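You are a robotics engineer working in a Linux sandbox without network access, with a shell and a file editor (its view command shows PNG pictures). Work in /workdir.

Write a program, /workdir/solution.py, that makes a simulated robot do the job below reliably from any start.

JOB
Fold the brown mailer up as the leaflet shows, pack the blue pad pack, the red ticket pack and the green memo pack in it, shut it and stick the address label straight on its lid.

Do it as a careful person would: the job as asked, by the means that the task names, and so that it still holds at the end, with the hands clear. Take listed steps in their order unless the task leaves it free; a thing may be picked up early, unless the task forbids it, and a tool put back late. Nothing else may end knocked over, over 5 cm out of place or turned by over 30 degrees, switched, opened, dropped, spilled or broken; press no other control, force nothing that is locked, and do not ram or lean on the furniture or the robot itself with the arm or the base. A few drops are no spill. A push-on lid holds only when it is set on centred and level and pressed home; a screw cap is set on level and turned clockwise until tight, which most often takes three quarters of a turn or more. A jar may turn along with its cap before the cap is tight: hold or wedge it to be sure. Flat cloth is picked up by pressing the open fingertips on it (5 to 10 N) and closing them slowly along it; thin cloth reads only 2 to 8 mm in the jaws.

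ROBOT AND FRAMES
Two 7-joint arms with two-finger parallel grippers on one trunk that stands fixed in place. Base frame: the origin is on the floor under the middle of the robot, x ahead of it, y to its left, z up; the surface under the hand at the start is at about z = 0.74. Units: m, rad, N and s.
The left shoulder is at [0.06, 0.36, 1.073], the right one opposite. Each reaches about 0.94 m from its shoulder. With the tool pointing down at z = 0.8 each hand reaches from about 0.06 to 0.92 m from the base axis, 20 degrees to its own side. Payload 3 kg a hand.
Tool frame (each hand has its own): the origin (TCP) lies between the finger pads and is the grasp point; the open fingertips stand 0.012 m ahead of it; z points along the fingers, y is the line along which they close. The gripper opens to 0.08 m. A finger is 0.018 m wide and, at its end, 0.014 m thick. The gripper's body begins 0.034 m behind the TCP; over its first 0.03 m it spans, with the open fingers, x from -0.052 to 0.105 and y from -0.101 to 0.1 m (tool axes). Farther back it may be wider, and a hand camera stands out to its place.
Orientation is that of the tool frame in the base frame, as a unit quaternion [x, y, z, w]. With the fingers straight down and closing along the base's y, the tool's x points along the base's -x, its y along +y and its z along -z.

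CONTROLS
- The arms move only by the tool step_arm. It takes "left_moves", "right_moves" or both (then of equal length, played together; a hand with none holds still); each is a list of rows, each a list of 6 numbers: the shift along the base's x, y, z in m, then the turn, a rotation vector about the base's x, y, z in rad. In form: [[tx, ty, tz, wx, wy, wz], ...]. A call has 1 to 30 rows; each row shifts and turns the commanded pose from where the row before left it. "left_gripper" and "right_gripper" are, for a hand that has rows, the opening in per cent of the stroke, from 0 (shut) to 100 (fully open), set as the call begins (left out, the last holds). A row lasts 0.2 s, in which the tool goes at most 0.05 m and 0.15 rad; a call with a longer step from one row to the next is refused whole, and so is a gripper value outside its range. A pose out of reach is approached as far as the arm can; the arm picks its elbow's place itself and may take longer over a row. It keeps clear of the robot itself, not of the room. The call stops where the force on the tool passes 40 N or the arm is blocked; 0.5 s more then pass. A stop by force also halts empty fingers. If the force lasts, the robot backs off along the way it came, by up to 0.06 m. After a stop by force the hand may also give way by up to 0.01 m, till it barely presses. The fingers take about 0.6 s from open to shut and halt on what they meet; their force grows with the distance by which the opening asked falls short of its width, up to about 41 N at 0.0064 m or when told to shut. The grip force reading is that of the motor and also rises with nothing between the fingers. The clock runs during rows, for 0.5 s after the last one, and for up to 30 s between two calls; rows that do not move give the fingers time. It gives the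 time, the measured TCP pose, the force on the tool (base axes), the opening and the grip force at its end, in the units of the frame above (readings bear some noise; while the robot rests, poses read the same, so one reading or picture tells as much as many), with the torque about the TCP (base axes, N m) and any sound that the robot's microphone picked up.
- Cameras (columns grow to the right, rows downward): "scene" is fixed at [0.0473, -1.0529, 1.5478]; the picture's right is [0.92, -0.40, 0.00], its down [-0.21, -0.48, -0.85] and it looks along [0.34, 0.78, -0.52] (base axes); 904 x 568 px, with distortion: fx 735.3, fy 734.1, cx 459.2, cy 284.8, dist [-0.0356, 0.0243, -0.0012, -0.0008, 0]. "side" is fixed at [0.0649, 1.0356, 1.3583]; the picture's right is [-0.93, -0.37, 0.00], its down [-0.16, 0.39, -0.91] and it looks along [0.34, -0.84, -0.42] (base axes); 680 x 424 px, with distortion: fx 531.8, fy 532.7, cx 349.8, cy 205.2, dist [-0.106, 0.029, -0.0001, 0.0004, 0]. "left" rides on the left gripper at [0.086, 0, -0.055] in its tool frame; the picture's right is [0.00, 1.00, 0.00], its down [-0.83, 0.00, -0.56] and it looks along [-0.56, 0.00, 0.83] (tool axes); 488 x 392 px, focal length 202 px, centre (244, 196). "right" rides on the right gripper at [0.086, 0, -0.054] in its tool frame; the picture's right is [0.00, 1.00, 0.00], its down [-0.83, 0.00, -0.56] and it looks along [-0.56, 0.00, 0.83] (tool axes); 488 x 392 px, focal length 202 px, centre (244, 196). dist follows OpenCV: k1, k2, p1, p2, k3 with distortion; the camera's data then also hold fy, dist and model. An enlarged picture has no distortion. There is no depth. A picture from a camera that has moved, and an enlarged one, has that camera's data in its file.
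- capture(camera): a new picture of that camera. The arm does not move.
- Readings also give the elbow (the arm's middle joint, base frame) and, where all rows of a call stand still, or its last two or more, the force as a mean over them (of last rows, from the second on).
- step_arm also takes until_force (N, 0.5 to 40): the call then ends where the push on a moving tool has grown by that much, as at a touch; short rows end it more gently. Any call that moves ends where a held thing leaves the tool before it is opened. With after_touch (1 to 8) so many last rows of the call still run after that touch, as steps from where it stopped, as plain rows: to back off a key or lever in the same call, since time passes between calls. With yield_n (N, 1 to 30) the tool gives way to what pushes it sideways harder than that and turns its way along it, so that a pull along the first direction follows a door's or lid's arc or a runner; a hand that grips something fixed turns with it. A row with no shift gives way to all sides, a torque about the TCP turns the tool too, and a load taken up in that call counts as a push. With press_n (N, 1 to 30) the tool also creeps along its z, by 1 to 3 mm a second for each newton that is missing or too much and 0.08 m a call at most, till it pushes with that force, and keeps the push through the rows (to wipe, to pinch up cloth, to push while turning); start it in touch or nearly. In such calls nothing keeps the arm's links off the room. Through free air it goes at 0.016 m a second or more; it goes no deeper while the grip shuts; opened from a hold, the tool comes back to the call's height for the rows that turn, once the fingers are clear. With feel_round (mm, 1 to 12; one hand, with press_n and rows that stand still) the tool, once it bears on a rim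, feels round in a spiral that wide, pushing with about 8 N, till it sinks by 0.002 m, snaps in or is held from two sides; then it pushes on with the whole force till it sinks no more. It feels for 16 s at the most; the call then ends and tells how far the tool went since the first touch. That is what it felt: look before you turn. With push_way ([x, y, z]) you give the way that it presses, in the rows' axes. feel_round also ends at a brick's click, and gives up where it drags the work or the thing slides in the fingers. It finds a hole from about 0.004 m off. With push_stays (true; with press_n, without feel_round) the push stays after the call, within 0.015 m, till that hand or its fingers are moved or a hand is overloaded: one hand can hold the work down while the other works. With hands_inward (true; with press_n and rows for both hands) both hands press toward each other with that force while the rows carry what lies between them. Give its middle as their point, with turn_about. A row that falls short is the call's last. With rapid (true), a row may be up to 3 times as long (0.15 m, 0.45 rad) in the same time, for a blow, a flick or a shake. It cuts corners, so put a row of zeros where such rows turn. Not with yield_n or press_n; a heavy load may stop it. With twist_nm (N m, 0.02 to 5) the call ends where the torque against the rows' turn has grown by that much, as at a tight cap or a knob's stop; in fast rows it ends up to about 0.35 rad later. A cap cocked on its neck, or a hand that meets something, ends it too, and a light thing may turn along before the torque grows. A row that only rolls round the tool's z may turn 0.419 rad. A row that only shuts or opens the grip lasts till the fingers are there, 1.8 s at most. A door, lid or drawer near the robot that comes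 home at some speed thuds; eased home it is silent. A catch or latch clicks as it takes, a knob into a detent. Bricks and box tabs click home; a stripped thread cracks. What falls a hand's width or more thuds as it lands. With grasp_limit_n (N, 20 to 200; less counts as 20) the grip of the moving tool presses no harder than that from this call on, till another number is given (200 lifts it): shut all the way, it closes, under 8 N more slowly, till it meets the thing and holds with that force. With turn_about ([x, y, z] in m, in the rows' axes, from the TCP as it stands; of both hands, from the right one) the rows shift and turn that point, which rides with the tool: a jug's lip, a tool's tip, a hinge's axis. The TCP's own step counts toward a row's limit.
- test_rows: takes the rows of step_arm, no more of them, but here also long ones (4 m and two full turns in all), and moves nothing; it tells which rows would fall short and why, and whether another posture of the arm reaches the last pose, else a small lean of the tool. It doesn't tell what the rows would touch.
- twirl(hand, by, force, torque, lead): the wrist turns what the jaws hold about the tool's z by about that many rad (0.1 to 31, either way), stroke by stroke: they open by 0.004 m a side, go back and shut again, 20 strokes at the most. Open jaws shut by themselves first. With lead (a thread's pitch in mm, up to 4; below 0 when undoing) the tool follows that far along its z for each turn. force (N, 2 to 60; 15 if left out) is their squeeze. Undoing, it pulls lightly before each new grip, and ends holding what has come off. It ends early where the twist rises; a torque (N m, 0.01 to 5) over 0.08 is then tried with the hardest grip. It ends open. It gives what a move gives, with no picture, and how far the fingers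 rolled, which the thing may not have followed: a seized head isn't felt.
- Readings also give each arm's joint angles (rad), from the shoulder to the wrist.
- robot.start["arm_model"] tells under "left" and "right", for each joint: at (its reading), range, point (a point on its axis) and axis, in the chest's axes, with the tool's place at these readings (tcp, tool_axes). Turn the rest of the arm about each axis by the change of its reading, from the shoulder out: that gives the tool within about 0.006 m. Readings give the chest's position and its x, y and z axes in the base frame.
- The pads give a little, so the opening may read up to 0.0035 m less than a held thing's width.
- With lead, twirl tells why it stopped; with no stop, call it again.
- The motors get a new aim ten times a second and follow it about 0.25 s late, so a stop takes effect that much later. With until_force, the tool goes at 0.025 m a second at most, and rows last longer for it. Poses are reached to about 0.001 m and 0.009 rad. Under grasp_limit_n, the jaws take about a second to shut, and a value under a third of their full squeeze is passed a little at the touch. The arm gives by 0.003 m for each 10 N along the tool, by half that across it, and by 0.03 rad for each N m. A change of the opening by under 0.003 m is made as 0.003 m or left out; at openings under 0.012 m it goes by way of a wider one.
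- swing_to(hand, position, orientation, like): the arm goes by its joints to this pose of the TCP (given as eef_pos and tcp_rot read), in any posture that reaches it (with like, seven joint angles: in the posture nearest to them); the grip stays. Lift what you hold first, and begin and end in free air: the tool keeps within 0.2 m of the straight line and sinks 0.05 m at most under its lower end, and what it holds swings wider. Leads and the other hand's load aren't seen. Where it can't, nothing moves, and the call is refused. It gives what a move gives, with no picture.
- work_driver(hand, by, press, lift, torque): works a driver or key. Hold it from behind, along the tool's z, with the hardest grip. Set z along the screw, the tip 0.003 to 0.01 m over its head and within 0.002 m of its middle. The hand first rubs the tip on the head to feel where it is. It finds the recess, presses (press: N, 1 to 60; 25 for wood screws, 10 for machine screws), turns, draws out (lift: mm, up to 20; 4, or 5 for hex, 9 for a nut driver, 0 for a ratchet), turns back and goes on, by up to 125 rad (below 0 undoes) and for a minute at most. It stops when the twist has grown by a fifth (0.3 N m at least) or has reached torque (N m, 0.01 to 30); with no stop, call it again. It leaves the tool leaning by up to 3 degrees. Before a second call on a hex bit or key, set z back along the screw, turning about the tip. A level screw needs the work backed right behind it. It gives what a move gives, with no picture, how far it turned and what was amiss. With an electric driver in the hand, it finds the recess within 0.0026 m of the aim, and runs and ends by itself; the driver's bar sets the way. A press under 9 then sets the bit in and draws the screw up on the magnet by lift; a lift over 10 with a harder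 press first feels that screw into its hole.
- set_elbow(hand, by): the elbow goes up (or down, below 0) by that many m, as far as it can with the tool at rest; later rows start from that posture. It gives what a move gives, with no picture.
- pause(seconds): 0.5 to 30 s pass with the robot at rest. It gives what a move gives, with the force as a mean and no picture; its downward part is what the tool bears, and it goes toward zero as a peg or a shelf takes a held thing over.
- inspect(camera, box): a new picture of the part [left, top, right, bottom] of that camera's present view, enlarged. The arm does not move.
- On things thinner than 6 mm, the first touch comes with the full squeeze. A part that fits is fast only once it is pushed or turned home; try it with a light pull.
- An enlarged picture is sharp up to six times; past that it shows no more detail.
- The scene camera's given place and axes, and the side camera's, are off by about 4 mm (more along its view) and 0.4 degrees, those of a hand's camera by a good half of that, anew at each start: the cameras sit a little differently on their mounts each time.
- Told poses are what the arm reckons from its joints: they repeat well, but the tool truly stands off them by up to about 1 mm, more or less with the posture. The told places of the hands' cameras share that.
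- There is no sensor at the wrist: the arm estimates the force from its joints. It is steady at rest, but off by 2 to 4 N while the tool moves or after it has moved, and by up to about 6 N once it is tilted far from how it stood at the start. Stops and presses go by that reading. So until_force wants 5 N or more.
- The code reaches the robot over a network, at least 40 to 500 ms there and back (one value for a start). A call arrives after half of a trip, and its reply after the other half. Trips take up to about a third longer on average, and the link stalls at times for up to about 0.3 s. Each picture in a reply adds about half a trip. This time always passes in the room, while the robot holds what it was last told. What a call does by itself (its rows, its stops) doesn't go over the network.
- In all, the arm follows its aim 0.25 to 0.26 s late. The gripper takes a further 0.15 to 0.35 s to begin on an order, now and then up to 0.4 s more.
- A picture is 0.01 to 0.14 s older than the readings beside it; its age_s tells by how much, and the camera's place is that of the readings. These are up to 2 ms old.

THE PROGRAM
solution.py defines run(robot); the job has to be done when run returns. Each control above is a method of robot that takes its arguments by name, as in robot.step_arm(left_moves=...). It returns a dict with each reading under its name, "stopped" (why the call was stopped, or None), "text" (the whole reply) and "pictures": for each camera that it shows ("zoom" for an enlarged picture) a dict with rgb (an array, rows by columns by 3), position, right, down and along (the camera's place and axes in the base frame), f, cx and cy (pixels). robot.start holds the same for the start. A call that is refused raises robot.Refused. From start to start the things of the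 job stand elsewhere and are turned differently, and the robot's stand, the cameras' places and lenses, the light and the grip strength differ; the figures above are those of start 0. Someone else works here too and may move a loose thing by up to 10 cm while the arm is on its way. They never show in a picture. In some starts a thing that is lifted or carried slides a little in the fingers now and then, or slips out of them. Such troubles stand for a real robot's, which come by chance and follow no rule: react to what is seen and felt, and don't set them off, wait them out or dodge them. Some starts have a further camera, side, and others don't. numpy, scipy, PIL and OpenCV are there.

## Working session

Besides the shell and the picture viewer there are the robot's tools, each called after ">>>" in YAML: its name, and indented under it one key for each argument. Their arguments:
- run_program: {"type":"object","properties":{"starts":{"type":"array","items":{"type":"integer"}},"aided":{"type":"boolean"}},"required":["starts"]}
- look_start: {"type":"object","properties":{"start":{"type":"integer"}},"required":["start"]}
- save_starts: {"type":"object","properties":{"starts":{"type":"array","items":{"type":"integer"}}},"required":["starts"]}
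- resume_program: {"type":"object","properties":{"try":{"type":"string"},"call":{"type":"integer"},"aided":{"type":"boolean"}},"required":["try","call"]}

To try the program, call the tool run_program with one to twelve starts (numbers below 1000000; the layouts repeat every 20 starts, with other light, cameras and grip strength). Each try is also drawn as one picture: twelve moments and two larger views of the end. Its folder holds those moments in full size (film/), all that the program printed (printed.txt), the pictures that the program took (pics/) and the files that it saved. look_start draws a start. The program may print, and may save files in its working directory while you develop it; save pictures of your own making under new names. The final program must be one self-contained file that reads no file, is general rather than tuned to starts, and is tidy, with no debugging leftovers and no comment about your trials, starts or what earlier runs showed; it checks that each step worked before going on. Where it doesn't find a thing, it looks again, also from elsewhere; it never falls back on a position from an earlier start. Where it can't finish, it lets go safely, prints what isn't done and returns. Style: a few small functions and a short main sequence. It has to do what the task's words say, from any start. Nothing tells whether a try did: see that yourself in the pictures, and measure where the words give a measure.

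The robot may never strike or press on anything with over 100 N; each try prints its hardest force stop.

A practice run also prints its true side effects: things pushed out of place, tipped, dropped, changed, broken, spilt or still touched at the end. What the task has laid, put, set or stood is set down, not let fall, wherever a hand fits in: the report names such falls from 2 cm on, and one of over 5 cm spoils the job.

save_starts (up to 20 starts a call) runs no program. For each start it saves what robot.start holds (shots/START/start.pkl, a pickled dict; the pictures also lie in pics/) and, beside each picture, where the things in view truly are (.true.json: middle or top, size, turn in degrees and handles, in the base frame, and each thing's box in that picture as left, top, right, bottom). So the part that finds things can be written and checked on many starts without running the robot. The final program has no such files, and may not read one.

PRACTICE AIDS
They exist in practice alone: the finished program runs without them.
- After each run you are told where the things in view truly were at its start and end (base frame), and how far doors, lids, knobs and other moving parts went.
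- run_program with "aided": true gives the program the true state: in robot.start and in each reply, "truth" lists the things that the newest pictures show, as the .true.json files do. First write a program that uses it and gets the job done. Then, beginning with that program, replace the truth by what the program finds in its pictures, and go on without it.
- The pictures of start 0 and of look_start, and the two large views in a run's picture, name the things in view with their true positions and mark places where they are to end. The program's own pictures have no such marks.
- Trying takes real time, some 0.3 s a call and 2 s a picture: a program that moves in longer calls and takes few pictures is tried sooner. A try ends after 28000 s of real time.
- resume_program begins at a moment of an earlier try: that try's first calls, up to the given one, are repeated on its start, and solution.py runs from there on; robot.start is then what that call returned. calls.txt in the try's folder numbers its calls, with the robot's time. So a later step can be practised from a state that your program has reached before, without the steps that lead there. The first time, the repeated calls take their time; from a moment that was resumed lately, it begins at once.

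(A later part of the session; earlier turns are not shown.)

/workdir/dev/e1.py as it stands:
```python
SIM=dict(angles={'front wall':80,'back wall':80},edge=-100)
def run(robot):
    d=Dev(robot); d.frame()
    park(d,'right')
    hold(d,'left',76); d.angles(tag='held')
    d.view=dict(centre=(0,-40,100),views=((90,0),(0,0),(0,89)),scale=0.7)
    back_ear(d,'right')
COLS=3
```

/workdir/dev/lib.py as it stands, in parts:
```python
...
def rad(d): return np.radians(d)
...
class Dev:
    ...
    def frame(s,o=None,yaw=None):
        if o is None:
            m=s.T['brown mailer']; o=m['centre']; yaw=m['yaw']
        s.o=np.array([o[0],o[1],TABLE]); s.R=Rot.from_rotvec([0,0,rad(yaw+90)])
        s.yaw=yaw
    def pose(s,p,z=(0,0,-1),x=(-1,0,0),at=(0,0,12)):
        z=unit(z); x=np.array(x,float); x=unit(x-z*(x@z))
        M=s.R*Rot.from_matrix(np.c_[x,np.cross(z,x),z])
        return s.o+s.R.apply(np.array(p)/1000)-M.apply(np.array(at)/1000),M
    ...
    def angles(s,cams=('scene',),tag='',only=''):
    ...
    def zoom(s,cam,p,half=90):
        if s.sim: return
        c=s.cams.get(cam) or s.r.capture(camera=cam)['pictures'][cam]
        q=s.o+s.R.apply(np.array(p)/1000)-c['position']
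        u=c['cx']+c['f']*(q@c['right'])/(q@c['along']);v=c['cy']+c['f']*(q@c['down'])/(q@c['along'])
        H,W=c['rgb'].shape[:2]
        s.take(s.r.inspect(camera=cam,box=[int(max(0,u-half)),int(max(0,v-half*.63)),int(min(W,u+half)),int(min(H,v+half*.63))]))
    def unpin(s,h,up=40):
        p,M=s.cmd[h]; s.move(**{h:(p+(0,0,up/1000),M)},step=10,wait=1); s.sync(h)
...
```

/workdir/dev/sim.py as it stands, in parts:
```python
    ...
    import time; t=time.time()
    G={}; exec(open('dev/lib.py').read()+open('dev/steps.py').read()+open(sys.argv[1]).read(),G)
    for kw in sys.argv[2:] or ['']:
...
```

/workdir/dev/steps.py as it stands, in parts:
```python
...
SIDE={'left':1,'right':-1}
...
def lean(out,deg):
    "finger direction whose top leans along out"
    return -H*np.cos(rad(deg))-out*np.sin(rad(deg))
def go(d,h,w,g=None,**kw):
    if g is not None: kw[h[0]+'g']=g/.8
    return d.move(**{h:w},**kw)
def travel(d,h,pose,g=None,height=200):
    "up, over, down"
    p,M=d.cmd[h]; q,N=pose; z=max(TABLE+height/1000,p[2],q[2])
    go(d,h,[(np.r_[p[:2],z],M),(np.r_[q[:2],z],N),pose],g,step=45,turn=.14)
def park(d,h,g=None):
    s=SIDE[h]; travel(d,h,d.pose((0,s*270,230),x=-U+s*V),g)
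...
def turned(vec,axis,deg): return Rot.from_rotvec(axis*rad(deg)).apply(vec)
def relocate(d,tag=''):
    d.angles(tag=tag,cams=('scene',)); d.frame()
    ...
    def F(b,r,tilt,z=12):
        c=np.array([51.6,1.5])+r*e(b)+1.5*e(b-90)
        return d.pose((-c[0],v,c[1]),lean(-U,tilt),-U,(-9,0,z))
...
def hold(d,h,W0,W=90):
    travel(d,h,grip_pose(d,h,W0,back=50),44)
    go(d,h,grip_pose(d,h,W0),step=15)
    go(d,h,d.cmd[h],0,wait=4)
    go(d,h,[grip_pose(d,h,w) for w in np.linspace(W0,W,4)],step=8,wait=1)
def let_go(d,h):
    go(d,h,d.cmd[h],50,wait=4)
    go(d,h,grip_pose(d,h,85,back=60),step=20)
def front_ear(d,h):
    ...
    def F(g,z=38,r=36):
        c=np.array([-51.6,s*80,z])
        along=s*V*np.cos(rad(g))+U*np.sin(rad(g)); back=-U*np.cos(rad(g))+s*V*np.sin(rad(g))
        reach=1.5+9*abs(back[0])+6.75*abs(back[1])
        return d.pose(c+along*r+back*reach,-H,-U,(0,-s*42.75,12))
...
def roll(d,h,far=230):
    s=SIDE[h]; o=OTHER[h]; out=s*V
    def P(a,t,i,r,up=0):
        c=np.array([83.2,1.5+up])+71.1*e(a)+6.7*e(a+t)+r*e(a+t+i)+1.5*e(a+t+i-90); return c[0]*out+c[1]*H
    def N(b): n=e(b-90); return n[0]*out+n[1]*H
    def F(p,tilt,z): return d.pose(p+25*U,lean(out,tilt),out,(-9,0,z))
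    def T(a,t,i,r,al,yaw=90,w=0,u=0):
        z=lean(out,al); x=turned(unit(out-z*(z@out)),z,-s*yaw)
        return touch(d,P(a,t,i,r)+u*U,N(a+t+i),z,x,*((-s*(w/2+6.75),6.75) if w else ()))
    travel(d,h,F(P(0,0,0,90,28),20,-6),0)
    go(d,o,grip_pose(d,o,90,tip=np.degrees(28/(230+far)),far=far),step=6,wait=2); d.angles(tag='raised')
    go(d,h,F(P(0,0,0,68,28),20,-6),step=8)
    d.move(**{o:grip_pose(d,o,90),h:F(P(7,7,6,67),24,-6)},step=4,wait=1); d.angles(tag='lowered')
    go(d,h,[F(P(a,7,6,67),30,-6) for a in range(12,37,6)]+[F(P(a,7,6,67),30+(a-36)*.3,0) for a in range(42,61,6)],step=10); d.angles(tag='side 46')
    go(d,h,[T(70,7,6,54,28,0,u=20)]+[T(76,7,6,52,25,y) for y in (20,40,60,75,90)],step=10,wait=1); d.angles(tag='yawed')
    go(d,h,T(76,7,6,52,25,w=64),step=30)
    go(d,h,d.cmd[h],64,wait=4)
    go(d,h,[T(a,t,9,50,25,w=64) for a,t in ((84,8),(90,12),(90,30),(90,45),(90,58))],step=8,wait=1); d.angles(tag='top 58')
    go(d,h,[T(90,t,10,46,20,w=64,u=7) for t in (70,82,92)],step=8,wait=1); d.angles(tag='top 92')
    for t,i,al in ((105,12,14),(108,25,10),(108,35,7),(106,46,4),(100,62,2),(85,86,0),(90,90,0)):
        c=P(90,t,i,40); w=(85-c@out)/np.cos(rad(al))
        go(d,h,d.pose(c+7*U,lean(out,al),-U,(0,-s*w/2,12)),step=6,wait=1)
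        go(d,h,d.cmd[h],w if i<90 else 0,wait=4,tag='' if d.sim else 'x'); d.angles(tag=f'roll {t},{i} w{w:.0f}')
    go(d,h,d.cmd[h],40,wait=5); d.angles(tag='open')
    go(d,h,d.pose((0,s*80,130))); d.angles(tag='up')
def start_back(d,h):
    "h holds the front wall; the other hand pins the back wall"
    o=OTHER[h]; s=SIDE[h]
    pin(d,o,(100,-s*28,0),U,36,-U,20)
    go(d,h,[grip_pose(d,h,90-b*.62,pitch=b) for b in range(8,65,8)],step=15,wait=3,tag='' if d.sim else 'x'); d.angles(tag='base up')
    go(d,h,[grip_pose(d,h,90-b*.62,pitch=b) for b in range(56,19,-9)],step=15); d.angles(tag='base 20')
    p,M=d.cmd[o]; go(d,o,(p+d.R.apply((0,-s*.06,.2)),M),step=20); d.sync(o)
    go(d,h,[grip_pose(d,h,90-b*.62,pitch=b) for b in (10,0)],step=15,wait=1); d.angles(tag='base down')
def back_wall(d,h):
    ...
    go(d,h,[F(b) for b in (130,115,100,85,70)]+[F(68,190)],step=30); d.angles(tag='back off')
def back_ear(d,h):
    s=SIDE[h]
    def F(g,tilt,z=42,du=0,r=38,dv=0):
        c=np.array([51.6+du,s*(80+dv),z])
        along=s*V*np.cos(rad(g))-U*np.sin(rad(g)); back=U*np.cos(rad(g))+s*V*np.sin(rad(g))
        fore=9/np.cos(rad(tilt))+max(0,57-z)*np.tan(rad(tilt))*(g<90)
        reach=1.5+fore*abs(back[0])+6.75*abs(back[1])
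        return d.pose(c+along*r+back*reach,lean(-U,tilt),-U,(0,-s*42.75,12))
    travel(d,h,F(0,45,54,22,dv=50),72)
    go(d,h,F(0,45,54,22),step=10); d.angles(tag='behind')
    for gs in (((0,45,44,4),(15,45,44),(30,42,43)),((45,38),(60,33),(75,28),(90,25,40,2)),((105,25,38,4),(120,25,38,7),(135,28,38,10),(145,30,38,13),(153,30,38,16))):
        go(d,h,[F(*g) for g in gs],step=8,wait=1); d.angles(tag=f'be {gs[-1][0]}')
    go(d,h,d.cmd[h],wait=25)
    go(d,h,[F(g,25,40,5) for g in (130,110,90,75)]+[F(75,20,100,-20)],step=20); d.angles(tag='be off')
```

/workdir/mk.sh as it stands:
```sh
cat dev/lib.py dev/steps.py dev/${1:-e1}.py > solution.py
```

```bash
cd /workdir && python - <<'EOF'
s=open('dev/steps.py').read()
s=s.replace("max(0,57-z)*np.tan(rad(tilt))*(g<90)","max(0,65-z)*np.tan(rad(tilt))*(g<90)")
s=s.replace("F(0,45,54,22,dv=50)","F(0,45,48,15,dv=50)").replace("F(0,45,54,22)","F(0,45,48,15)")
s=s.replace("((0,45,44,4),(15,45,44),(30,42,43))","((0,45,48,0),(15,45,48),(30,42,46))").replace("(45,38),(60,33)","(45,38,44),(60,33)")
open('dev/steps.py','w').write(s)
EOF
python dev/sim.py dev/e1.py "angles={'front wall':80,'back wall':72}" "angles={'front wall':80,'back wall':88}" "" 2>&1 | cut -c1-170 | tail -32; sed -n 24,32p runs/026_start18/calls.txt; ls runs/026_start18/pics | sed -n 9,26p | tr '\n' ' '
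```

```text
== angles={'front wall':80,'back wall':72}
 held @0,0,2,0d t0 back=70 front=90 | L.tip>front:20
 behind @1,2,2,1d t0 back=71 front=90 | L.tip>front:22 R.mount>rlidwing:4 R.shank>rbackear:7
 be 30 @-0,1,2,-0d t0 back=91 front=90 lid=-3 rbe=16 | L.body>llidwing:2 L.tip>front:22 R.mount>rlidwing:13 R.shank>rbackear:22 ~R.body>lid:0 ~R.body>rlidwing:0 ~L.body>l
 be 90 @-0,1,2,0d t0 back=87 front=90 rbe=88 | L.body>lid:1 L.body>llidwing:3 L.tip>front:22 R.shank>rbackear:8 R.tip>rbackear:6 ~L.body>lid:0 ~L.body>llidwing:0
 be 153 @1,1,2,0d t0 back=62 front=90 rbe=144 | L.tip>front:22 R.shank>rbackear:2 R.tip>rbackear:4
 be off @0,0,2,0d t0 back=70 front=90 rbe=84 | L.tip>front:22 R.tip>rbackear:3
== angles={'front wall':80,'back wall':88}
 held @0,-0,2,0d t0 back=88 front=90 | L.tip>front:21
 behind @1,3,2,2d t0 back=76 front=90 | L.tip>front:23 R.body>lid:1 R.body>rlidwing:2 R.mount>rlidwing:4 R.shank>rbackear:4 ~R.body>rlidwing:0 ~R.body>lid:0
 be 30 @-0,-0,2,-0d t0 back=92 front=90 lid=-3 rbe=17 | L.body>lid:1 L.body>llidwing:4 L.tip>front:24 R.body>lid:2 R.body>rlidwing:2 R.mount>rlidwing:9 R.shank>rbackear:1
 be 90 @0,1,2,0d t0 back=91 front=90 rbe=88 | L.body>lid:1 L.body>llidwing:3 L.tip>front:22 R.shank>rbackear:6 R.tip>rbackear:5 ~L.body>lid:0 ~L.body>llidwing:0
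 be 153 @1,1,2,0d t0 back=73 front=90 rbe=152 | L.body>llidwing:0 L.tip>front:22 R.tip>rbackear:6 ~L.body>lid:0 ~L.body>llidwing:0
 be off @0,0,2,0d t0 back=88 front=90 rbe=90 | L.tip>front:23 R.tip>rbackear:4 ~L.body>lid:1 ~L.body>llidwing:0
== 
 held @0,0,2,0d t0 back=79 front=90 | L.tip>front:20
 behind @1,3,2,2d t0 back=76 front=90 | L.tip>front:22 R.body>lid:1 R.body>rlidwing:2 R.mount>rlidwing:5 R.shank>rbackear:5 ~R.body>rlidwing:0 ~R.body>lid:0
 be 30 @-0,-0,2,-0d t0 back=91 front=90 lid=-3 rbe=16 | L.body>lid:1 L.body>llidwing:2 L.tip>front:24 R.body>lid:2 R.body>rlidwing:1 R.mount>rlidwing:11 R.shank>rbackear:
 be 90 @-0,1,2,0d t0 back=90 front=90 rbe=88 | L.body>lid:2 L.body>llidwing:2 L.tip>front:23 R.shank>rbackear:7 R.tip>rbackear:4 ~L.body>lid:0 ~L.body>llidwing:0
 be 153 @1,1,2,0d t0 back=68 front=90 rbe=148 | L.body>llidwing:0 L.tip>front:22 R.shank>rbackear:1 R.tip>rbackear:6 ~L.body>lid:1 ~L.body>llidwing:0
 be off @0,0,2,-0d t0 back=79 front=90 rbe=87 | L.tip>front:23 R.tip>rbackear:3
took 14
24 50.4 s step_arm
25 55.3 s step_arm
26 58.4 s step_arm
27 61.1 s step_arm
28 63.0 s step_arm
29 63.3 s capture
30 68.5 s step_arm
31 70.0 s step_arm
32 72.1 s step_arm
009_scene.json 009_scene.png 020_scene.json 020_scene.png 022_scene.json 022_scene.png 024_scene.json 024_scene.png 026_scene.json 026_scene.png 028_scene.json 028_scene.png 036_scene.json 036_scene.png 043_scene.json 043_scene.png 047_scene.json 047_scene.png 
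```

```bash
cd /workdir && python - <<'EOF'
s=open('dev/steps.py').read()
a=s.index('def back_ear')
s=s[:a]+'''def back_ear(d,h):
    s=SIDE[h]
    def F(g,tilt,z=42,du=0,dv=0,r=38):
        c=np.array([51.6+du,s*(80+dv),z])
        along=s*V*np.cos(rad(g))-U*np.sin(rad(g)); back=U*np.cos(rad(g))+s*V*np.sin(rad(g))
        fore=9/np.cos(rad(tilt))+max(0,60-z)*np.tan(rad(tilt))*(g<90)
        reach=1.5+fore*abs(back[0])+6.75*abs(back[1])
        x=turned(-U,V,-tilt)
        return d.pose(c+along*r+back*reach,turned(lean(-U,tilt),x,s*SL*np.clip(1.5-g/60,0,1)),x,(0,-s*42.75,12))
    travel(d,h,F(0,T0,46,13,50),72)
    go(d,h,F(0,T0,46,13),step=10); d.angles(tag='behind')
    for gs in (((0,T0,46,0),(15,T0,46),(30,38,45)),((45,36,44),(60,33),(75,28),(90,25,40,2)),((105,25,38,4),(120,25,38,7),(135,28,38,10),(145,30,38,13),(153,30,38,16))):
        go(d,h,[F(*g) for g in gs],step=8,wait=1); d.angles(tag=f'be {gs[-1][0]}')
    go(d,h,d.cmd[h],wait=25)
    go(d,h,[F(g,25,40,5) for g in (130,110,90,75)]+[F(75,20,100,-20)],step=20); d.angles(tag='be off')
SL=20;T0=40
'''
open('dev/steps.py','w').write(s)
EOF
python dev/sim.py dev/e1.py "angles={'front wall':80,'back wall':72}" "angles={'front wall':80,'back wall':88}" "" 2>&1 | cut -c1-200 | grep -v 'held\|off'
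```

```text
== angles={'front wall':80,'back wall':72}
 behind @-0,0,2,0d t0 back=72 front=90 | L.tip>front:22 R.tip>rbackear:2
 be 30 @-1,0,2,-0d t0 back=90 front=90 rbe=18 | L.body>llidwing:1 L.tip>front:20 R.shank>rbackear:10 R.tip>rbackear:5 ~R.body>rlidwing:3 ~L.body>lid:0 ~L.body>llidwing:0
 be 90 @-0,1,2,0d t0 back=88 front=90 rbe=88 | L.body>llidwing:1 L.tip>front:23 R.tip>rbackear:3 ~L.body>lid:0 ~L.body>llidwing:0
 be 153 @1,1,2,0d t0 back=62 front=90 rbe=144 | L.tip>front:23 R.shank>rbackear:3 R.tip>rbackear:5
== angles={'front wall':80,'back wall':88}
 behind @1,5,2,4d t1 back=69 front=92 lid=-3 rwing=65 | L.body>llidwing:1 L.tip>front:33 R.body>rlidwing:10 R.cam>rinner:0 R.tip>rbackear:5 ~R.body>rlidwing:0 ~L.body>lid:1 ~L.body>llidwing:0 ~R.cam>r
 be 30 @-0,2,2,0d t0 back=85 front=90 lid=-5 rbe=18 rwing=66 | L.tip>front:30 R.body>rlidwing:5 R.tip>rbackear:6 ~R.body>rlidwing:0
 be 90 @0,1,2,0d t0 back=86 front=90 rbe=88 rwing=73 | L.body>llidwing:1 L.tip>front:22 R.body>rlidwing:4 R.shank>rbackear:2 R.tip>rbackear:4 ~L.body>llidwing:0 ~L.body>lid:0 ~R.body>rlidwing:0
 be 153 @1,2,2,1d t0 back=76 front=90 rbe=152 rwing=91 | L.tip>front:23 R.body>rlidwing:1 R.box>rlidwing:2 R.shank>rbackear:3 R.tip>rbackear:4 ~R.body>rlidwing:0 ~R.box>rlidwing:0
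== 
 behind @0,0,2,-0d t0 back=78 front=90 | L.tip>front:21 ~R.body>rlidwing:0
 be 30 @-1,0,2,-0d t0 back=91 front=90 rbe=17 | L.body>llidwing:2 L.tip>front:22 R.body>rlidwing:1 R.shank>rbackear:4 R.tip>rbackear:4 ~R.body>rlidwing:0 ~L.body>lid:0 ~L.body>llidwing:0
 be 90 @0,1,2,0d t0 back=90 front=90 rbe=88 | L.body>llidwing:1 L.tip>front:23 R.tip>rbackear:3 ~L.body>lid:0 ~L.body>llidwing:0
 be 153 @1,1,2,0d t0 back=68 front=90 rbe=148 | L.body>llidwing:0 L.tip>front:21 R.tip>rbackear:5 ~L.body>lid:1 ~L.body>llidwing:0
took 15
```

View /workdir/pics/sim.png

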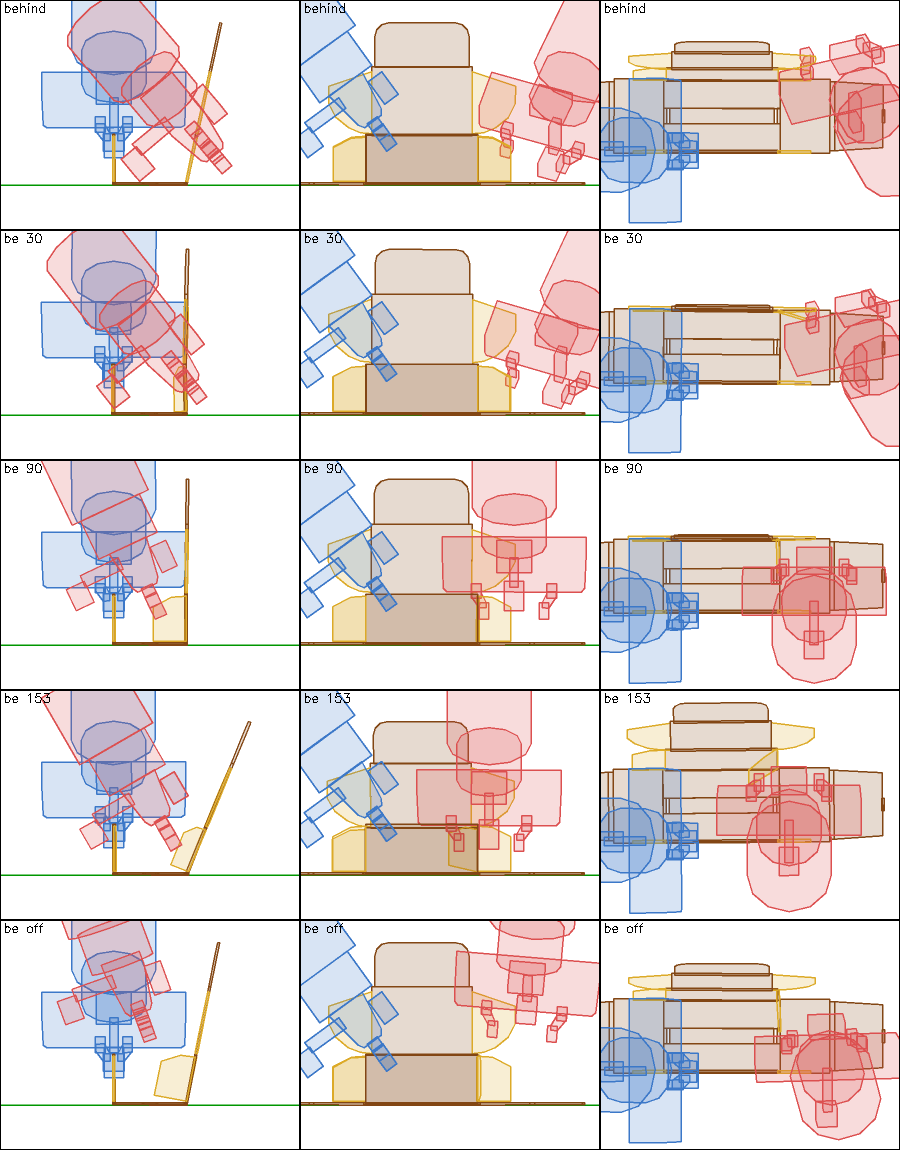

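```bash
cd /workdir && python - <<'EOF'
s=open('dev/steps.py').read()
s=s.replace('''    travel(d,h,F(0,T0,46,13,50),72)
    go(d,h,F(0,T0,46,13),step=10); d.angles(tag='behind')''','''    travel(d,h,F(0,T0,70,-25,20),72)
    go(d,h,[F(0,T0,49,-10,20),F(0,T0,49,13,20),F(0,T0,49,13)],step=10); d.angles(tag='behind')''').replace("(0,T0,46,0),(15,T0,46),(30,38,45)","(0,T0,48,0),(15,T0,47),(30,38,45)")
a=s.index("    for t,i,al in ((105,12,14)"); b=s.index("def start_back")
s=s[:a]+'''    for t,i,al in ((105,12,12),(108,25,5),(108,38,-3)):
        c=P(90,t,i,40); w=(85-c@out)/np.cos(rad(al))
        go(d,h,d.pose(c+7*U,lean(out,al),-U,(0,-s*w/2,12)),step=6,wait=1)
        go(d,h,d.cmd[h],w,wait=3); d.angles(tag=f'roll {t},{i} w{w:.0f}')
    def S(al,w,hc): return d.pose(7*U+85*out+hc*H,lean(out,al),-U,(0,s*w/2,-6 if al<0 else 12))
    go(d,h,S(-13,34,48),step=6,wait=1); d.angles(tag='leaned')
    for w in (28,22,19):
        go(d,h,S(-13,w,48),w if w>19 else 0,step=2,wait=3); d.angles(tag=f'w{w}')
    go(d,h,S(0,10,32),step=6,wait=2,tag='' if d.sim else 'x'); d.angles(tag='upright')
    p,M=d.cmd[h]
    go(d,h,(p-(0,0,.02),M),until_force=25,step=2,tag='down'); d.angles(tag='down')
    go(d,h,d.cmd[h],40,wait=5)
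    go(d,h,d.pose((0,s*80,130))); d.angles(tag='up')
'''+s[b:]
open('dev/steps.py','w').write(s)
EOF
cat > dev/e3.py <<'EOF'
SIM=dict(angles={'front wall':80},edge=-100)
def run(robot):
    d=Dev(robot); d.frame()
    if d.sim: park(d,'right'); hold(d,'left',76)
    start_back(d,'left')
    back_wall(d,'right')
    park(d,'right'); d.unpin('left'); park(d,'left'); relocate(d,'back')
    hold(d,'right',78); d.angles(tag='held')
    back_ear(d,'left'); front_ear(d,'left'); park(d,'left')
    let_go(d,'right'); park(d,'right'); relocate(d,'left ears')
    hold(d,'left',78); d.angles(tag='held')
    back_ear(d,'right'); front_ear(d,'right')
    roll(d,'right'); park(d,'right')
    let_go(d,'left'); park(d,'left'); relocate(d,'right side')
    hold(d,'right',82); d.angles(tag='held')
    roll(d,'left',far=85); park(d,'left')
    let_go(d,'right'); park(d,'right'); relocate(d,'left side')
    d.zoom('scene',(0,0,80),130)
EOF
python dev/sim.py dev/e3.py 2>&1 | cut -c1-190 | tail -62
```

```text
 back @-6,1,2,-1d t0 back=78 front=80 | L.tip>linner:18
 held @0,-0,2,0d t0 back=78 front=90 | R.tip>front:21
 behind @0,-0,2,0d t0 back=78 front=90 | R.tip>front:21 ~L.body>llidwing:2
 be 30 @-1,-0,2,0d t0 back=91 front=90 lbe=17 | L.shank>lbackear:5 L.tip>lbackear:4 R.body>rlidwing:1 R.tip>front:20 ~L.body>llidwing:0 ~R.body>lid:0 ~R.body>rlidwing:0
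 be 90 @0,-1,2,0d t0 back=90 front=90 lbe=88 | L.tip>lbackear:4 R.body>rlidwing:1 R.tip>front:22 ~R.body>lid:0 ~R.body>rlidwing:0
 be 153 @1,-1,2,-0d t0 back=67 front=90 lbe=147 | L.tip>lbackear:5 R.tip>front:23 ~R.body>lid:1 ~R.body>rlidwing:0
 be off @0,-0,2,0d t0 back=78 front=90 lbe=86 | L.tip>lbackear:3 R.tip>front:22
 fe 60 @2,-2,2,-1d t0 back=78 front=90 lbe=86 lfe=56 | L.shank>lfrontear:5 R.tip>front:32
 fe 120 @0,-1,2,-0d t0 back=78 front=90 lbe=86 lfe=122 | L.shank>lfrontear:5 R.tip>front:23
 fe 152 @-1,-1,2,0d t0 back=78 front=90 lbe=86 lfe=150 | L.shank>lfrontear:4 R.tip>front:21
 fe off @0,-0,2,0d t0 back=78 front=90 lbe=86 lfe=89 | L.shank>lfrontear:5 R.tip>front:23
 left ears @2,0,2,0d t0 back=78 front=80 lbe=86 lfe=89 | R.tip>front:20
 held @0,-0,2,0d t0 back=78 front=90 lbe=86 lfe=89 | L.tip>front:21
 behind @0,-0,2,0d t0 back=78 front=90 lbe=86 lfe=89 | L.tip>front:21 ~R.body>rlidwing:2
 be 30 @-1,0,2,-0d t0 back=91 front=90 lbe=86 lfe=89 rbe=17 | L.body>llidwing:1 L.tip>front:22 R.shank>rbackear:5 R.tip>rbackear:6 ~R.body>rlidwing:0 ~L.body>lid:0 ~L.body>llidwing:0
 be 90 @-0,1,2,0d t0 back=90 front=90 lbe=86 lfe=89 rbe=89 | L.body>llidwing:1 L.tip>front:23 R.tip>rbackear:4 ~L.body>lid:0 ~L.body>llidwing:0
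 be 153 @1,1,2,0d t0 back=68 front=90 lbe=86 lfe=89 rbe=148 | L.body>llidwing:0 L.tip>front:22 R.tip>rbackear:5 ~L.body>lid:1 ~L.body>llidwing:0
 be off @0,0,2,0d t0 back=78 front=90 lbe=86 lfe=89 rbe=87 | L.tip>front:23 R.shank>rbackear:1 R.tip>rbackear:4
 fe 60 @1,1,2,1d t0 back=78 front=90 lbe=86 lfe=89 rbe=87 rfe=57 | L.tip>front:31 R.shank>rfrontear:4
 fe 120 @-0,1,2,0d t0 back=78 front=90 lbe=86 lfe=89 rbe=87 rfe=122 | L.tip>front:23 R.shank>rfrontear:7
 fe 152 @-0,1,2,-0d t0 back=78 front=90 lbe=86 lfe=89 rbe=87 rfe=151 | L.tip>front:20 R.shank>rfrontear:3
 fe off @0,0,2,0d t0 back=78 front=90 lbe=86 lfe=89 rbe=87 rfe=89 | L.tip>front:22 R.shank>rfrontear:7
 raised @-0,1,11,-0d t6 back=78 front=85 lbe=86 lfe=89 louter=3 rbe=88 rfe=89 | L.tip>front:22
 lowered @-1,5,3,0d t1 back=78 front=90 lbe=86 lfe=89 rbe=87 rfe=89 rinner=8 router=3 rtop=8 | L.tip>front:21 R.tip>rinner:5
 side 46 @0,1,2,0d t0 back=78 front=90 lbe=86 lfe=89 rbe=87 rfe=89 rinner=5 router=63 rtop=5 | L.tip>front:22 R.shank>rinner:2 R.tip>rinner:7
 yawed @0,0,2,0d t0 back=78 front=90 lbe=86 lfe=89 rbe=87 rfe=89 rinner=5 router=76 rtop=5 | L.tip>front:23 R.tip>rinner:2 base>lfrontear:1 base>rfrontear:1
 top 58 @0,1,2,0d t0 back=78 front=90 lbe=86 lfe=89 rbe=90 rfe=90 rinner=9 router=90 rtop=56 | L.tip>front:22 R.shank>rinner1:1 R.tip>rinner:3 rbackear>router:1 rfrontear>router:4
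 top 92 @1,1,2,0d t0 back=78 front=90 lbe=86 lfe=89 rbe=90 rfe=90 rinner=11 router=88 rtop=92 | L.tip>front:22 R.tip>rinner:4 rbackear>rinner:3 rbackear>router:0 rbackear>rwalltop:0 rfrontea
 roll 105,12 w46 @0,1,2,0d t0 back=78 front=90 lbe=86 lfe=89 rbe=89 rfe=90 rinner=28 router=88 rtop=92 | L.tip>front:20 R.tip>rinner:5 R.tip>router:3 rbackear>rinner:7 rbackear>router:2 rbac
 roll 108,25 w39 @0,1,2,0d t0 back=78 front=90 lbe=86 lfe=89 rbe=89 rfe=90 rinner=43 router=89 rtop=92 | L.tip>front:20 R.tip>rinner:5 R.tip>router:3 rbackear>rinner:6 rbackear>router:2 rbac
 roll 108,38 w32 @0,1,2,0d t0 back=78 front=90 lbe=86 lfe=89 rbe=90 rfe=90 rinner=57 router=90 rtop=91 | L.tip>front:19 R.tip>rinner:7 R.tip>router:8 rbackear>rinner:3 rbackear>router:2 rbac
 leaned @-0,1,2,0d t0 back=79 front=90 lbe=86 lfe=89 rbe=90 rfe=90 rinner=69 router=90 rtop=92 | L.tip>front:19 R.tip>rinner:4 R.tip>router:7 rbackear>rwalltop:7 ~L.body>R.body:7
 w28 @0,0,2,0d t0 back=79 front=90 lbe=86 lfe=89 rbe=90 rfe=90 rinner=73 router=89 rtop=92 | L.tip>front:20 R.tip>rinner:3 R.tip>router:5 rbackear>rinner:1 rbackear>router:1 rbackear>rwallto
 w22 @0,0,2,-0d t0 back=78 front=90 lbe=86 lfe=89 rbe=90 rfe=90 rinner=90 router=89 rtop=80 | L.tip>front:20 R.body>rwalltop:24 R.tip>rinner:21 R.tip>router:25 base>rinner1:18 rbackear>rinne
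 w19 @0,1,2,-0d t1 back=78 front=90 lbe=86 lfe=89 rbe=90 rfe=90 rinner=103 router=89 rtop=73 | L.tip>front:20 R.body>rwalltop:60 R.tip>rinner:25 R.tip>router:69 base>rinner1:26 rbackear>rinn
 upright @0,0,2,-0d t0 back=78 front=90 lbe=86 lfe=89 rbe=90 rfe=90 rinner=114 router=90 rtop=66 | L.tip>front:20 R.body>rwalltop:63 R.tip>rinner:43 R.tip>router:72 base>rinner1:38 rbackear>
[196.8] down: R tip[  6.9 -79.8  30.7] err[0. 0. 0.] 0.0d F[-0.   0.2  0.2] w9.0
      
 down @-0,0,2,-0d t0 back=78 front=90 lbe=86 lfe=89 rbe=90 rfe=90 rinner=113 router=90 rtop=67 | L.tip>front:21 R.tip>rinner:44 R.tip>router:43 rbackear>rinner:11 rbackear>router:2 rfrontear
 up @0,0,2,-0d t0 back=78 front=90 lbe=86 lfe=89 rbe=90 rfe=90 rinner=103 router=90 rtop=72 | L.tip>front:22 R.tip>rinner:45 R.tip>router:42 base>rinner1:13 rbackear>rinner:11 rbackear>route
 right side @0,1,2,0d t0 back=78 front=81 lbe=86 lfe=89 rbe=90 rfe=90 rinner=103 router=90 rtop=73 | L.tip>front:22 base>rinner1:5 rbackear>rinner:3 rbackear>router:1 rfrontear>rinner:1 rfro
 held @0,-0,2,0d t0 back=78 front=90 lbe=86 lfe=89 rbe=89 rfe=90 rinner=80 router=86 rtop=57 | R.tip>front:23 R.tip>rinner:5 base>rinner1:4 rbackear>rinner:21 rbackear>router:3 rfrontear>rin
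 raised @0,-1,9,0d t5 back=78 front=90 lbe=86 lfe=89 rbe=89 rfe=90 rinner=78 router=86 rtop=58 | R.tip>front:21 R.tip>rinner:2 rbackear>rinner:7 rbackear>router:2
 lowered @-0,-2,2,-0d t0 back=78 front=90 lbe=86 lfe=89 linner=6 louter=6 ltop=6 rbe=89 rfe=90 rinner=78 router=86 rtop=59 | L.tip>linner:3 R.tip>front:20 R.tip>rinner:2 rbackear>rinner:6 rb
 side 46 @0,-0,2,-0d t0 back=78 front=90 lbe=86 lfe=89 linner=5 louter=63 ltop=5 rbe=89 rfe=90 rinner=78 router=86 rtop=59 | L.shank>linner:2 L.tip>linner:4 R.tip>front:20 R.tip>rinner:2 rba
 yawed @1,-0,2,-0d t0 back=78 front=90 lbe=86 lfe=89 linner=5 louter=77 ltop=5 rbe=89 rfe=90 rinner=78 router=86 rtop=59 | L.tip>linner:2 R.tip>front:21 R.tip>rinner:2 front>rinner:1 rbackea
 top 58 @0,-1,2,-0d t0 back=78 front=90 lbe=90 lfe=90 linner=9 louter=90 ltop=56 rbe=89 rfe=90 rinner=77 router=86 rtop=60 | L.shank>linner1:1 L.tip>linner:3 R.tip>front:20 R.tip>rinner:1 lb
 top 92 @1,-1,2,-0d t0 back=78 front=90 lbe=90 lfe=90 linner=11 louter=88 ltop=91 rbe=89 rfe=89 rinner=77 router=86 rtop=60 | L.tip>linner:4 R.tip>front:21 R.tip>rinner:1 lbackear>linner:4 l
 roll 105,12 w46 @0,-1,2,-0d t0 back=78 front=90 lbe=89 lfe=90 linner=27 louter=88 ltop=92 rbe=89 rfe=90 rinner=77 router=86 rtop=60 | L.tip>linner:7 L.tip>louter:8 R.tip>front:21 R.tip>rinn
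 roll 108,25 w39 @0,-0,2,0d t0 back=79 front=90 lbe=89 lfe=90 linner=43 louter=89 ltop=92 rbe=89 rfe=90 rinner=77 router=86 rtop=60 | L.tip>linner:6 L.tip>louter:18 R.tip>front:22 R.tip>rinn
 roll 108,38 w32 @0,-0,2,0d t0 back=79 front=90 lbe=90 lfe=90 linner=56 louter=90 ltop=91 rbe=89 rfe=90 rinner=77 router=86 rtop=59 | L.tip>linner:5 L.tip>louter:4 R.tip>front:21 R.tip>rinne
 leaned @0,-0,2,0d t0 back=79 front=90 lbe=90 lfe=90 linner=69 louter=90 ltop=91 rbe=89 rfe=90 rinner=78 router=86 rtop=59 | L.tip>linner:5 L.tip>louter:7 R.tip>front:21 R.tip>rinner:2 lback
 w28 @0,-1,2,0d t0 back=79 front=90 lbe=90 lfe=90 linner=73 louter=89 ltop=92 rbe=89 rfe=90 rinner=78 router=86 rtop=59 | L.tip>linner:3 L.tip>louter:5 R.tip>front:20 R.tip>rinner:1 lbackear
 w22 @0,-0,2,0d t0 back=79 front=90 lbe=90 lfe=90 linner=90 louter=89 ltop=80 rbe=89 rfe=90 rinner=78 router=86 rtop=59 | L.tip>linner:25 L.tip>louter:26 R.tip>front:20 R.tip>rinner:1 base>l
 w19 @0,-1,2,0d t0 back=79 front=90 lbe=90 lfe=90 linner=104 louter=90 ltop=72 rbe=89 rfe=90 rinner=78 router=86 rtop=59 | L.body>lwalltop:60 L.tip>linner:24 L.tip>louter:69 R.tip>front:21 R
 upright @0,-0,2,0d t0 back=79 front=90 lbe=90 lfe=90 linner=115 louter=90 ltop=65 rbe=89 rfe=90 rinner=78 router=86 rtop=59 | L.body>lwalltop:63 L.tip>linner:106 L.tip>louter:82 R.tip>front
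[247.2] down: L tip[ 6.9 80.  30.7] err[0. 0. 0.] 0.0d F[-0.1 -0.2  0. ] w9.0
      
 down @0,-0,2,0d t0 back=79 front=90 lbe=90 lfe=90 linner=113 louter=90 ltop=67 rbe=89 rfe=90 rinner=78 router=86 rtop=59 | L.tip>linner:43 L.tip>louter:43 R.tip>front:22 R.tip>rinner:2 lbac
 up @0,-0,2,0d t0 back=79 front=90 lbe=86 lfe=89 linner=66 louter=49 ltop=51 rbe=89 rfe=90 rinner=78 router=86 rtop=59 | L.tip>linner:42 L.tip>louter:41 R.tip>front:22 R.tip>rinner:2 lbackea
 left side @12,-4,2,5d t0 back=78 front=80 lbe=86 lfe=89 linner=66 louter=49 ltop=51 rbe=87 rfe=89 rinner=66 router=49 rtop=51 | R.tip>front:21 R.tip>rinner:3 rbackear>rinner:5 rbackear>rout
took 44
```

```bash
cd /workdir && sed -i 's/go(d,h,S(0,10,32),step=6/go(d,h,S(0,10,30),step=6/; s/go(d,h,S(-13,34,48)/go(d,h,S(-13,34,50)/; s/S(-13,w,48),w if w>19/S(-13,w,50),w if w>19/' dev/steps.py && sh mk.sh e3
```

```text
(no output)
```

>>> resume_program:
  try: "026_start18"
  call: 29
  aided: true

```text
start 18: the program ran to its end; ended at 441 s after 200 calls; force stops 2, the hardest at 230 N; side effects: none; picture: runs/029_start18/film.png
truly, at the start (base frame, m): brown mailer middle [0.395, -0.028, 0.741], turned -95.0 degrees; blue pad pack middle [0.601, 0.227, 0.748], turned -161.0 degrees; brown mailer inside top [0.399, -0.029, 0.743], turned -95.0 degrees; red ticket pack middle [0.578, 0.139, 0.748], turned 178.0 degrees; green memo pack middle [0.365, 0.236, 0.748], turned -151.0 degrees; address label middle [0.562, -0.269, 0.816], turned -122.0 degrees; label feeder middle [0.606, -0.298, 0.777], turned -122.0 degrees; brown mailer right lid wing middle [0.558, -0.14, 0.741], turned to 0.0 degrees (shut 90.0, open 0.0); brown mailer right back ear middle [0.472,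 -0.138, 0.741], turned to 0.0 degrees (shut 90.0, open 0.0); brown mailer tuck flap middle [0.648, -0.049, 0.741], turned to -0.0 degrees (shut 90.0, open 0.0); brown mailer lid middle [0.567, -0.043, 0.741], turned to -0.0 degrees (shut 90.0, open 0.0); brown mailer left inner wall middle [0.411, 0.167, 0.741], turned to -0.0 degrees (shut 90.0, open 0.0); brown mailer back wall middle [0.482, -0.036, 0.741], turned to -0.0 degrees (shut 90.0, open 0.0); brown mailer left wall top middle [0.408, 0.129, 0.741], turned to -0.0 degrees (shut 90.0, open 0.0); brown mailer right wall top middle [0.382, -0.186, 0.741], turned to -0.0 degrees (shut 90.0, open 0.0); brown mailer right outer wall middle [0.385, -0.147, 0.741], turned to -0.0 degrees (shut 90.0, open 0.0)
truly, at the end (base frame, m): brown mailer middle [0.386, -0.025, 0.742], turned -100.0 degrees; blue pad pack middle [0.601, 0.227, 0.748], turned -161.0 degrees; brown mailer inside top [0.39, -0.025, 0.743], turned -100.0 degrees; red ticket pack middle [0.578, 0.139, 0.748], turned 178.0 degrees; green memo pack middle [0.361, 0.244, 0.748], turned -158.0 degrees; address label middle [0.562, -0.269, 0.815], turned -122.0 degrees; brown mailer left wall top middle [0.4, 0.054, 0.813], turned to 81.7 degrees (shut 90.0, open 0.0); brown mailer right wall top middle [0.372, -0.104, 0.813], turned to 82.2 degrees (shut 90.0, open 0.0); brown mailer left outer wall middle [0.401, 0.058, 0.777], turned to 89.7 degrees (shut 90.0, open 0.0); brown mailer right outer wall middle [0.371, -0.107, 0.777], turned to 89.6 degrees (shut 90.0, open 0.0); brown mailer left inner wall middle [0.4, 0.051, 0.779], turned to 97.7 degrees (shut 90.0, open 0.0); brown mailer left front ear middle [0.372, 0.059, 0.776], turned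 to 89.5 degrees (shut 90.0, open 0.0); brown mailer right inner wall middle [0.372, -0.1, 0.779], turned to 97.2 degrees (shut 90.0, open 0.0); brown mailer right front ear middle [0.343, -0.098, 0.776], turned to 89.5 degrees (shut 90.0, open 0.0); brown mailer left back ear middle [0.488, 0.061, 0.742], turned to 0.9 degrees (shut 90.0, open 0.0); brown mailer right back ear middle [0.452, -0.141, 0.742], turned to 1.4 degrees (shut 90.0, open 0.0)
truly, parts that move: brown mailer right lid wing turns from 90 (shut) to 0 (open) degrees: 0 at the start, 0 to 0.2 on the way, 0.2 at the end; brown mailer right back ear turns from 90 (shut) to 0 (open) degrees: 0 at the start, 0 to 2.2 on the way, 1.4 at the end; brown mailer tuck flap turns from 90 (shut) to 0 (open) degrees: -0 at the start, -0 to -0 on the way, 0 at the end; brown mailer lid turns from 90 (shut) to 0 (open) degrees: -0 at the start, -0 to 0.1 on the way, 0.1 at the end; brown mailer left inner wall turns from 90 (shut) to 0 (open) degrees: -0 at the start, -0 to 111.7 on the way, 97.7 at the end; brown mailer back wall turns from 90 (shut) to 0 (open) degrees: -0 at the start, -0.6 to 2.4 on the way, -0.6 at the end; brown mailer left wall top turns from 90 (shut) to 0 (open) degrees: -0 at the start, -0.4 to 100.3 on the way, 81.7 at the end; brown mailer right wall top turns from 90 (shut) to 0 (open) degrees: -0 at the start, -0 to 100.1 on the way, 82.2 at the end
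.6  29.7] err[0. 0. 0.] 0.0d F[ 0.3 -2.   0.2] w9.5
      heard: click
 down @-1,-0,2,0d t0 front=90 lfe=90 rfe=90 rinner=98 router=90 rtop=82 | 
 up @0,0,2,0d t0 front=90 lfe=90 rfe=90 rinner=97 router=90 rtop=82 | 
 right side @0,0,2,0d t0 lfe=90 rfe=90 rinner=97 router=90 rtop=82 | 
 held @-0,1,2,0d t0 front=90 lfe=90 rfe=90 rinner=97 router=90 rtop=82 | 
 raised @-1,1,11,0d t5 front=90 lfe=90 rfe=90 rinner=97 router=90 rtop=82 | 
 lowered @-1,-1,2,0d t0 front=90 lfe=90 linner=9 louter=5 ltop=9 rfe=90 rinner=97 router=90 rtop=82 | 
 side 46 @-0,1,2,0d t0 front=90 lfe=90 linner=7 louter=62 ltop=8 rfe=90 rinner=97 router=90 rtop=82 | 
 yawed @-0,1,2,0d t0 front=90 lfe=90 linner=5 louter=79 ltop=5 rfe=90 rinner=97 router=90 rtop=82 | 
 top 58 @-0,1,2,0d t0 front=90 lfe=90 linner=13 louter=90 ltop=55 rfe=90 rinner=97 router=90 rtop=82 | 
 top 92 @-0,1,2,0d t0 front=90 lfe=90 linner=11 louter=90 ltop=89 rfe=90 rinner=97 router=90 rtop=82 | 
 roll 105,12 w46 @0,0,2,0d t0 front=90 lfe=90 linner=15 louter=90 ltop=100 rfe=90 rinner=97 router=90 rtop=82 | 
  STOPPED stopped in row 3 (left hand): the held thing left the tool; the commanded pose is now the measured one
 roll 108,25 w39 @0,0,2,0d t0 front=90 lfe=90 linner=30 louter=90 ltop=100 rfe=90 rinner=97 router=90 rtop=82 | 
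  STOPPED stopped in row 3 (left hand): the held thing left the tool; the commanded pose is now the measured one
 roll 108,38 w32 @0,0,2,0d t0 front=90 lfe=90 linner=46 louter=90 ltop=100 rfe=90 rinner=97 router=90 rtop=82 | 
 leaned @0,0,2,0d t0 front=90 lfe=90 linner=58 louter=90 ltop=100 rfe=90 rinner=97 router=90 rtop=82 | 
 w28 @0,0,2,0d t0 front=90 lfe=90 linner=61 louter=90 ltop=99 rfe=90 rinner=97 router=90 rtop=82 | 
 w22 @-0,1,2,0d t0 front=90 lfe=90 linner=84 louter=90 ltop=82 rfe=90 rinner=97 router=90 rtop=82 | 
 w19 @0,-2,2,-1d t0 front=90 lfe=90 linner=110 louter=90 ltop=70 rfe=90 rinner=97 router=90 rtop=82 | 
[423.8] x: L tip[ 6.9 80.8 30.8] err[-0.1  0.8  0.8] 0.4d F[0.2 3.2 3.8] w9.2
 upright @0,0,2,0d t0 front=90 lfe=90 linner=112 louter=90 ltop=68 rfe=90 rinner=97 router=90 rtop=82 | 
[426.2] down: L tip[ 7.3 80.6 29.1] err[0. 0. 0.] 0.0d F[0.6 0.8 0.5] w9.5
      heard: click
 down @0,0,2,0d t0 front=90 lfe=90 linner=98 louter=90 ltop=82 rfe=90 rinner=97 router=90 rtop=82 | 
 up @0,0,2,0d t0 front=90 lfe=90 linner=98 louter=90 ltop=82 rfe=90 rinner=97 router=90 rtop=82 | 
 left side @0,0,2,0d t0 lfe=90 linner=98 louter=90 ltop=82 rfe=90 rinner=97 router=90 rtop=82 |
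```

```bash
cd /workdir && head -48 runs/029_start18/printed.txt | cut -c1-220
```

```text
  SHORT ['right hand out of reach, approached as far as the arm can: row 6 (row 6: the arm would meet the other arm; short by 0.033 m and 0.122 rad)']
  SHORT ['right hand out of reach, approached as far as the arm can: row 1 (row 1: the arm would meet the other arm; short by 0.01 m and 0.017 rad)']
  SHORT ["right hand out of reach, approached as far as the arm can: row 1 (row 1: the arm would meet the robot's body; short by 0.0 m and 0.0 rad)"]
[108.1] x: L tip[ 27.2  42.5 142.4] err[-0.6 -0.5  0.8] 0.5d F[ 1.  -3.4  0.5] w72.0
 base up @-8,6,2,-3d t0 front=66 | 
 base 20 @-8,6,2,-3d t0 front=66 | 
 base down @10,3,2,-4d t1 front=43 | 
  STOPPED stopped in row 25 (right hand): the force on the tool passed its limit at 230 N (the readings are from after the stop); 
  STOPPED stopped in row 4 (right hand): the force on the tool passed its limit at 60 N (the readings are from after the stop); th
 under @11,3,2,-4d t0 front=62 | 
 let go @11,3,2,-4d t0 front=62 | 
 pinned @12,3,2,-5d t0  | 
 back 60 @12,3,2,-5d t0 front=62 | 
 back 100 @12,3,2,-5d t0 front=62 | 
 back 130 @12,3,2,-5d t0 front=62 | 
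 back 142 @12,3,2,-5d t0 front=62 | 
 back off @12,3,2,-5d t0 front=62 | 
 back @12,4,2,-4d t0  | 
 held @0,0,2,0d t0 front=90 | 
 behind @0,0,2,0d t0 front=90 | 
 be 30 @0,0,2,0d t0 front=90 | 
 be 90 @1,0,2,0d t0 front=90 | 
 be 153 @1,0,2,0d t0 front=90 | 
 be off @0,0,2,0d t0 front=90 | 
 fe 60 @2,-1,2,-1d t0 front=90 lfe=64 | 
 fe 120 @0,0,2,0d t0 front=90 lfe=129 | 
 fe 152 @0,0,2,0d t0 front=90 lfe=154 | 
 fe off @0,0,2,0d t0 front=90 lfe=90 | 
 left ears @0,0,2,0d t0 lfe=90 | 
 held @0,0,2,0d t0 front=90 lfe=90 | 
 behind @0,0,2,0d t0 front=90 lfe=90 | 
 be 30 @0,0,2,0d t0 front=90 lfe=90 | 
 be 90 @0,0,2,0d t0 front=90 lfe=90 | 
 be 153 @0,0,2,0d t0 front=90 lfe=90 | 
 be off @0,0,2,0d t0 front=90 lfe=90 | 
 fe 60 @1,1,2,1d t0 front=90 lfe=90 rfe=61 | 
 fe 120 @0,0,2,0d t0 front=90 lfe=90 rfe=125 | 
 fe 152 @0,0,2,0d t0 front=90 lfe=90 rfe=152 | 
 fe off @0,0,2,0d t0 front=90 lfe=90 rfe=89 | 
 raised @-0,1,13,0d t4 front=88 lfe=90 rfe=89 | 
 lowered @-0,2,2,0d t1 front=90 lfe=90 rfe=89 rinner=8 router=4 rtop=8 | 
 side 46 @1,1,2,0d t0 front=90 lfe=90 rfe=89 rinner=8 router=60 rtop=8 | 
 yawed @1,1,2,0d t0 front=90 lfe=90 rfe=89 rinner=5 router=77 rtop=5 | 
 top 58 @-0,1,2,0d t0 front=90 lfe=90 rfe=90 rinner=14 router=90 rtop=51 | 
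 top 92 @1,1,2,0d t0 front=90 lfe=90 rfe=90 rinner=11 router=90 rtop=91 | 
 roll 105,12 w46 @0,0,2,0d t0 front=90 lfe=90 rfe=90 rinner=17 router=90 rtop=100 | 
 roll 108,25 w39 @0,0,2,0d t0 front=90 lfe=90 rfe=90 rinner=33 router=90 rtop=100 | 
 roll 108,38 w32 @0,0,2,0d t0 front=90 lfe=90 rfe=90 rinner=47 router=90 rtop=100 | 
```

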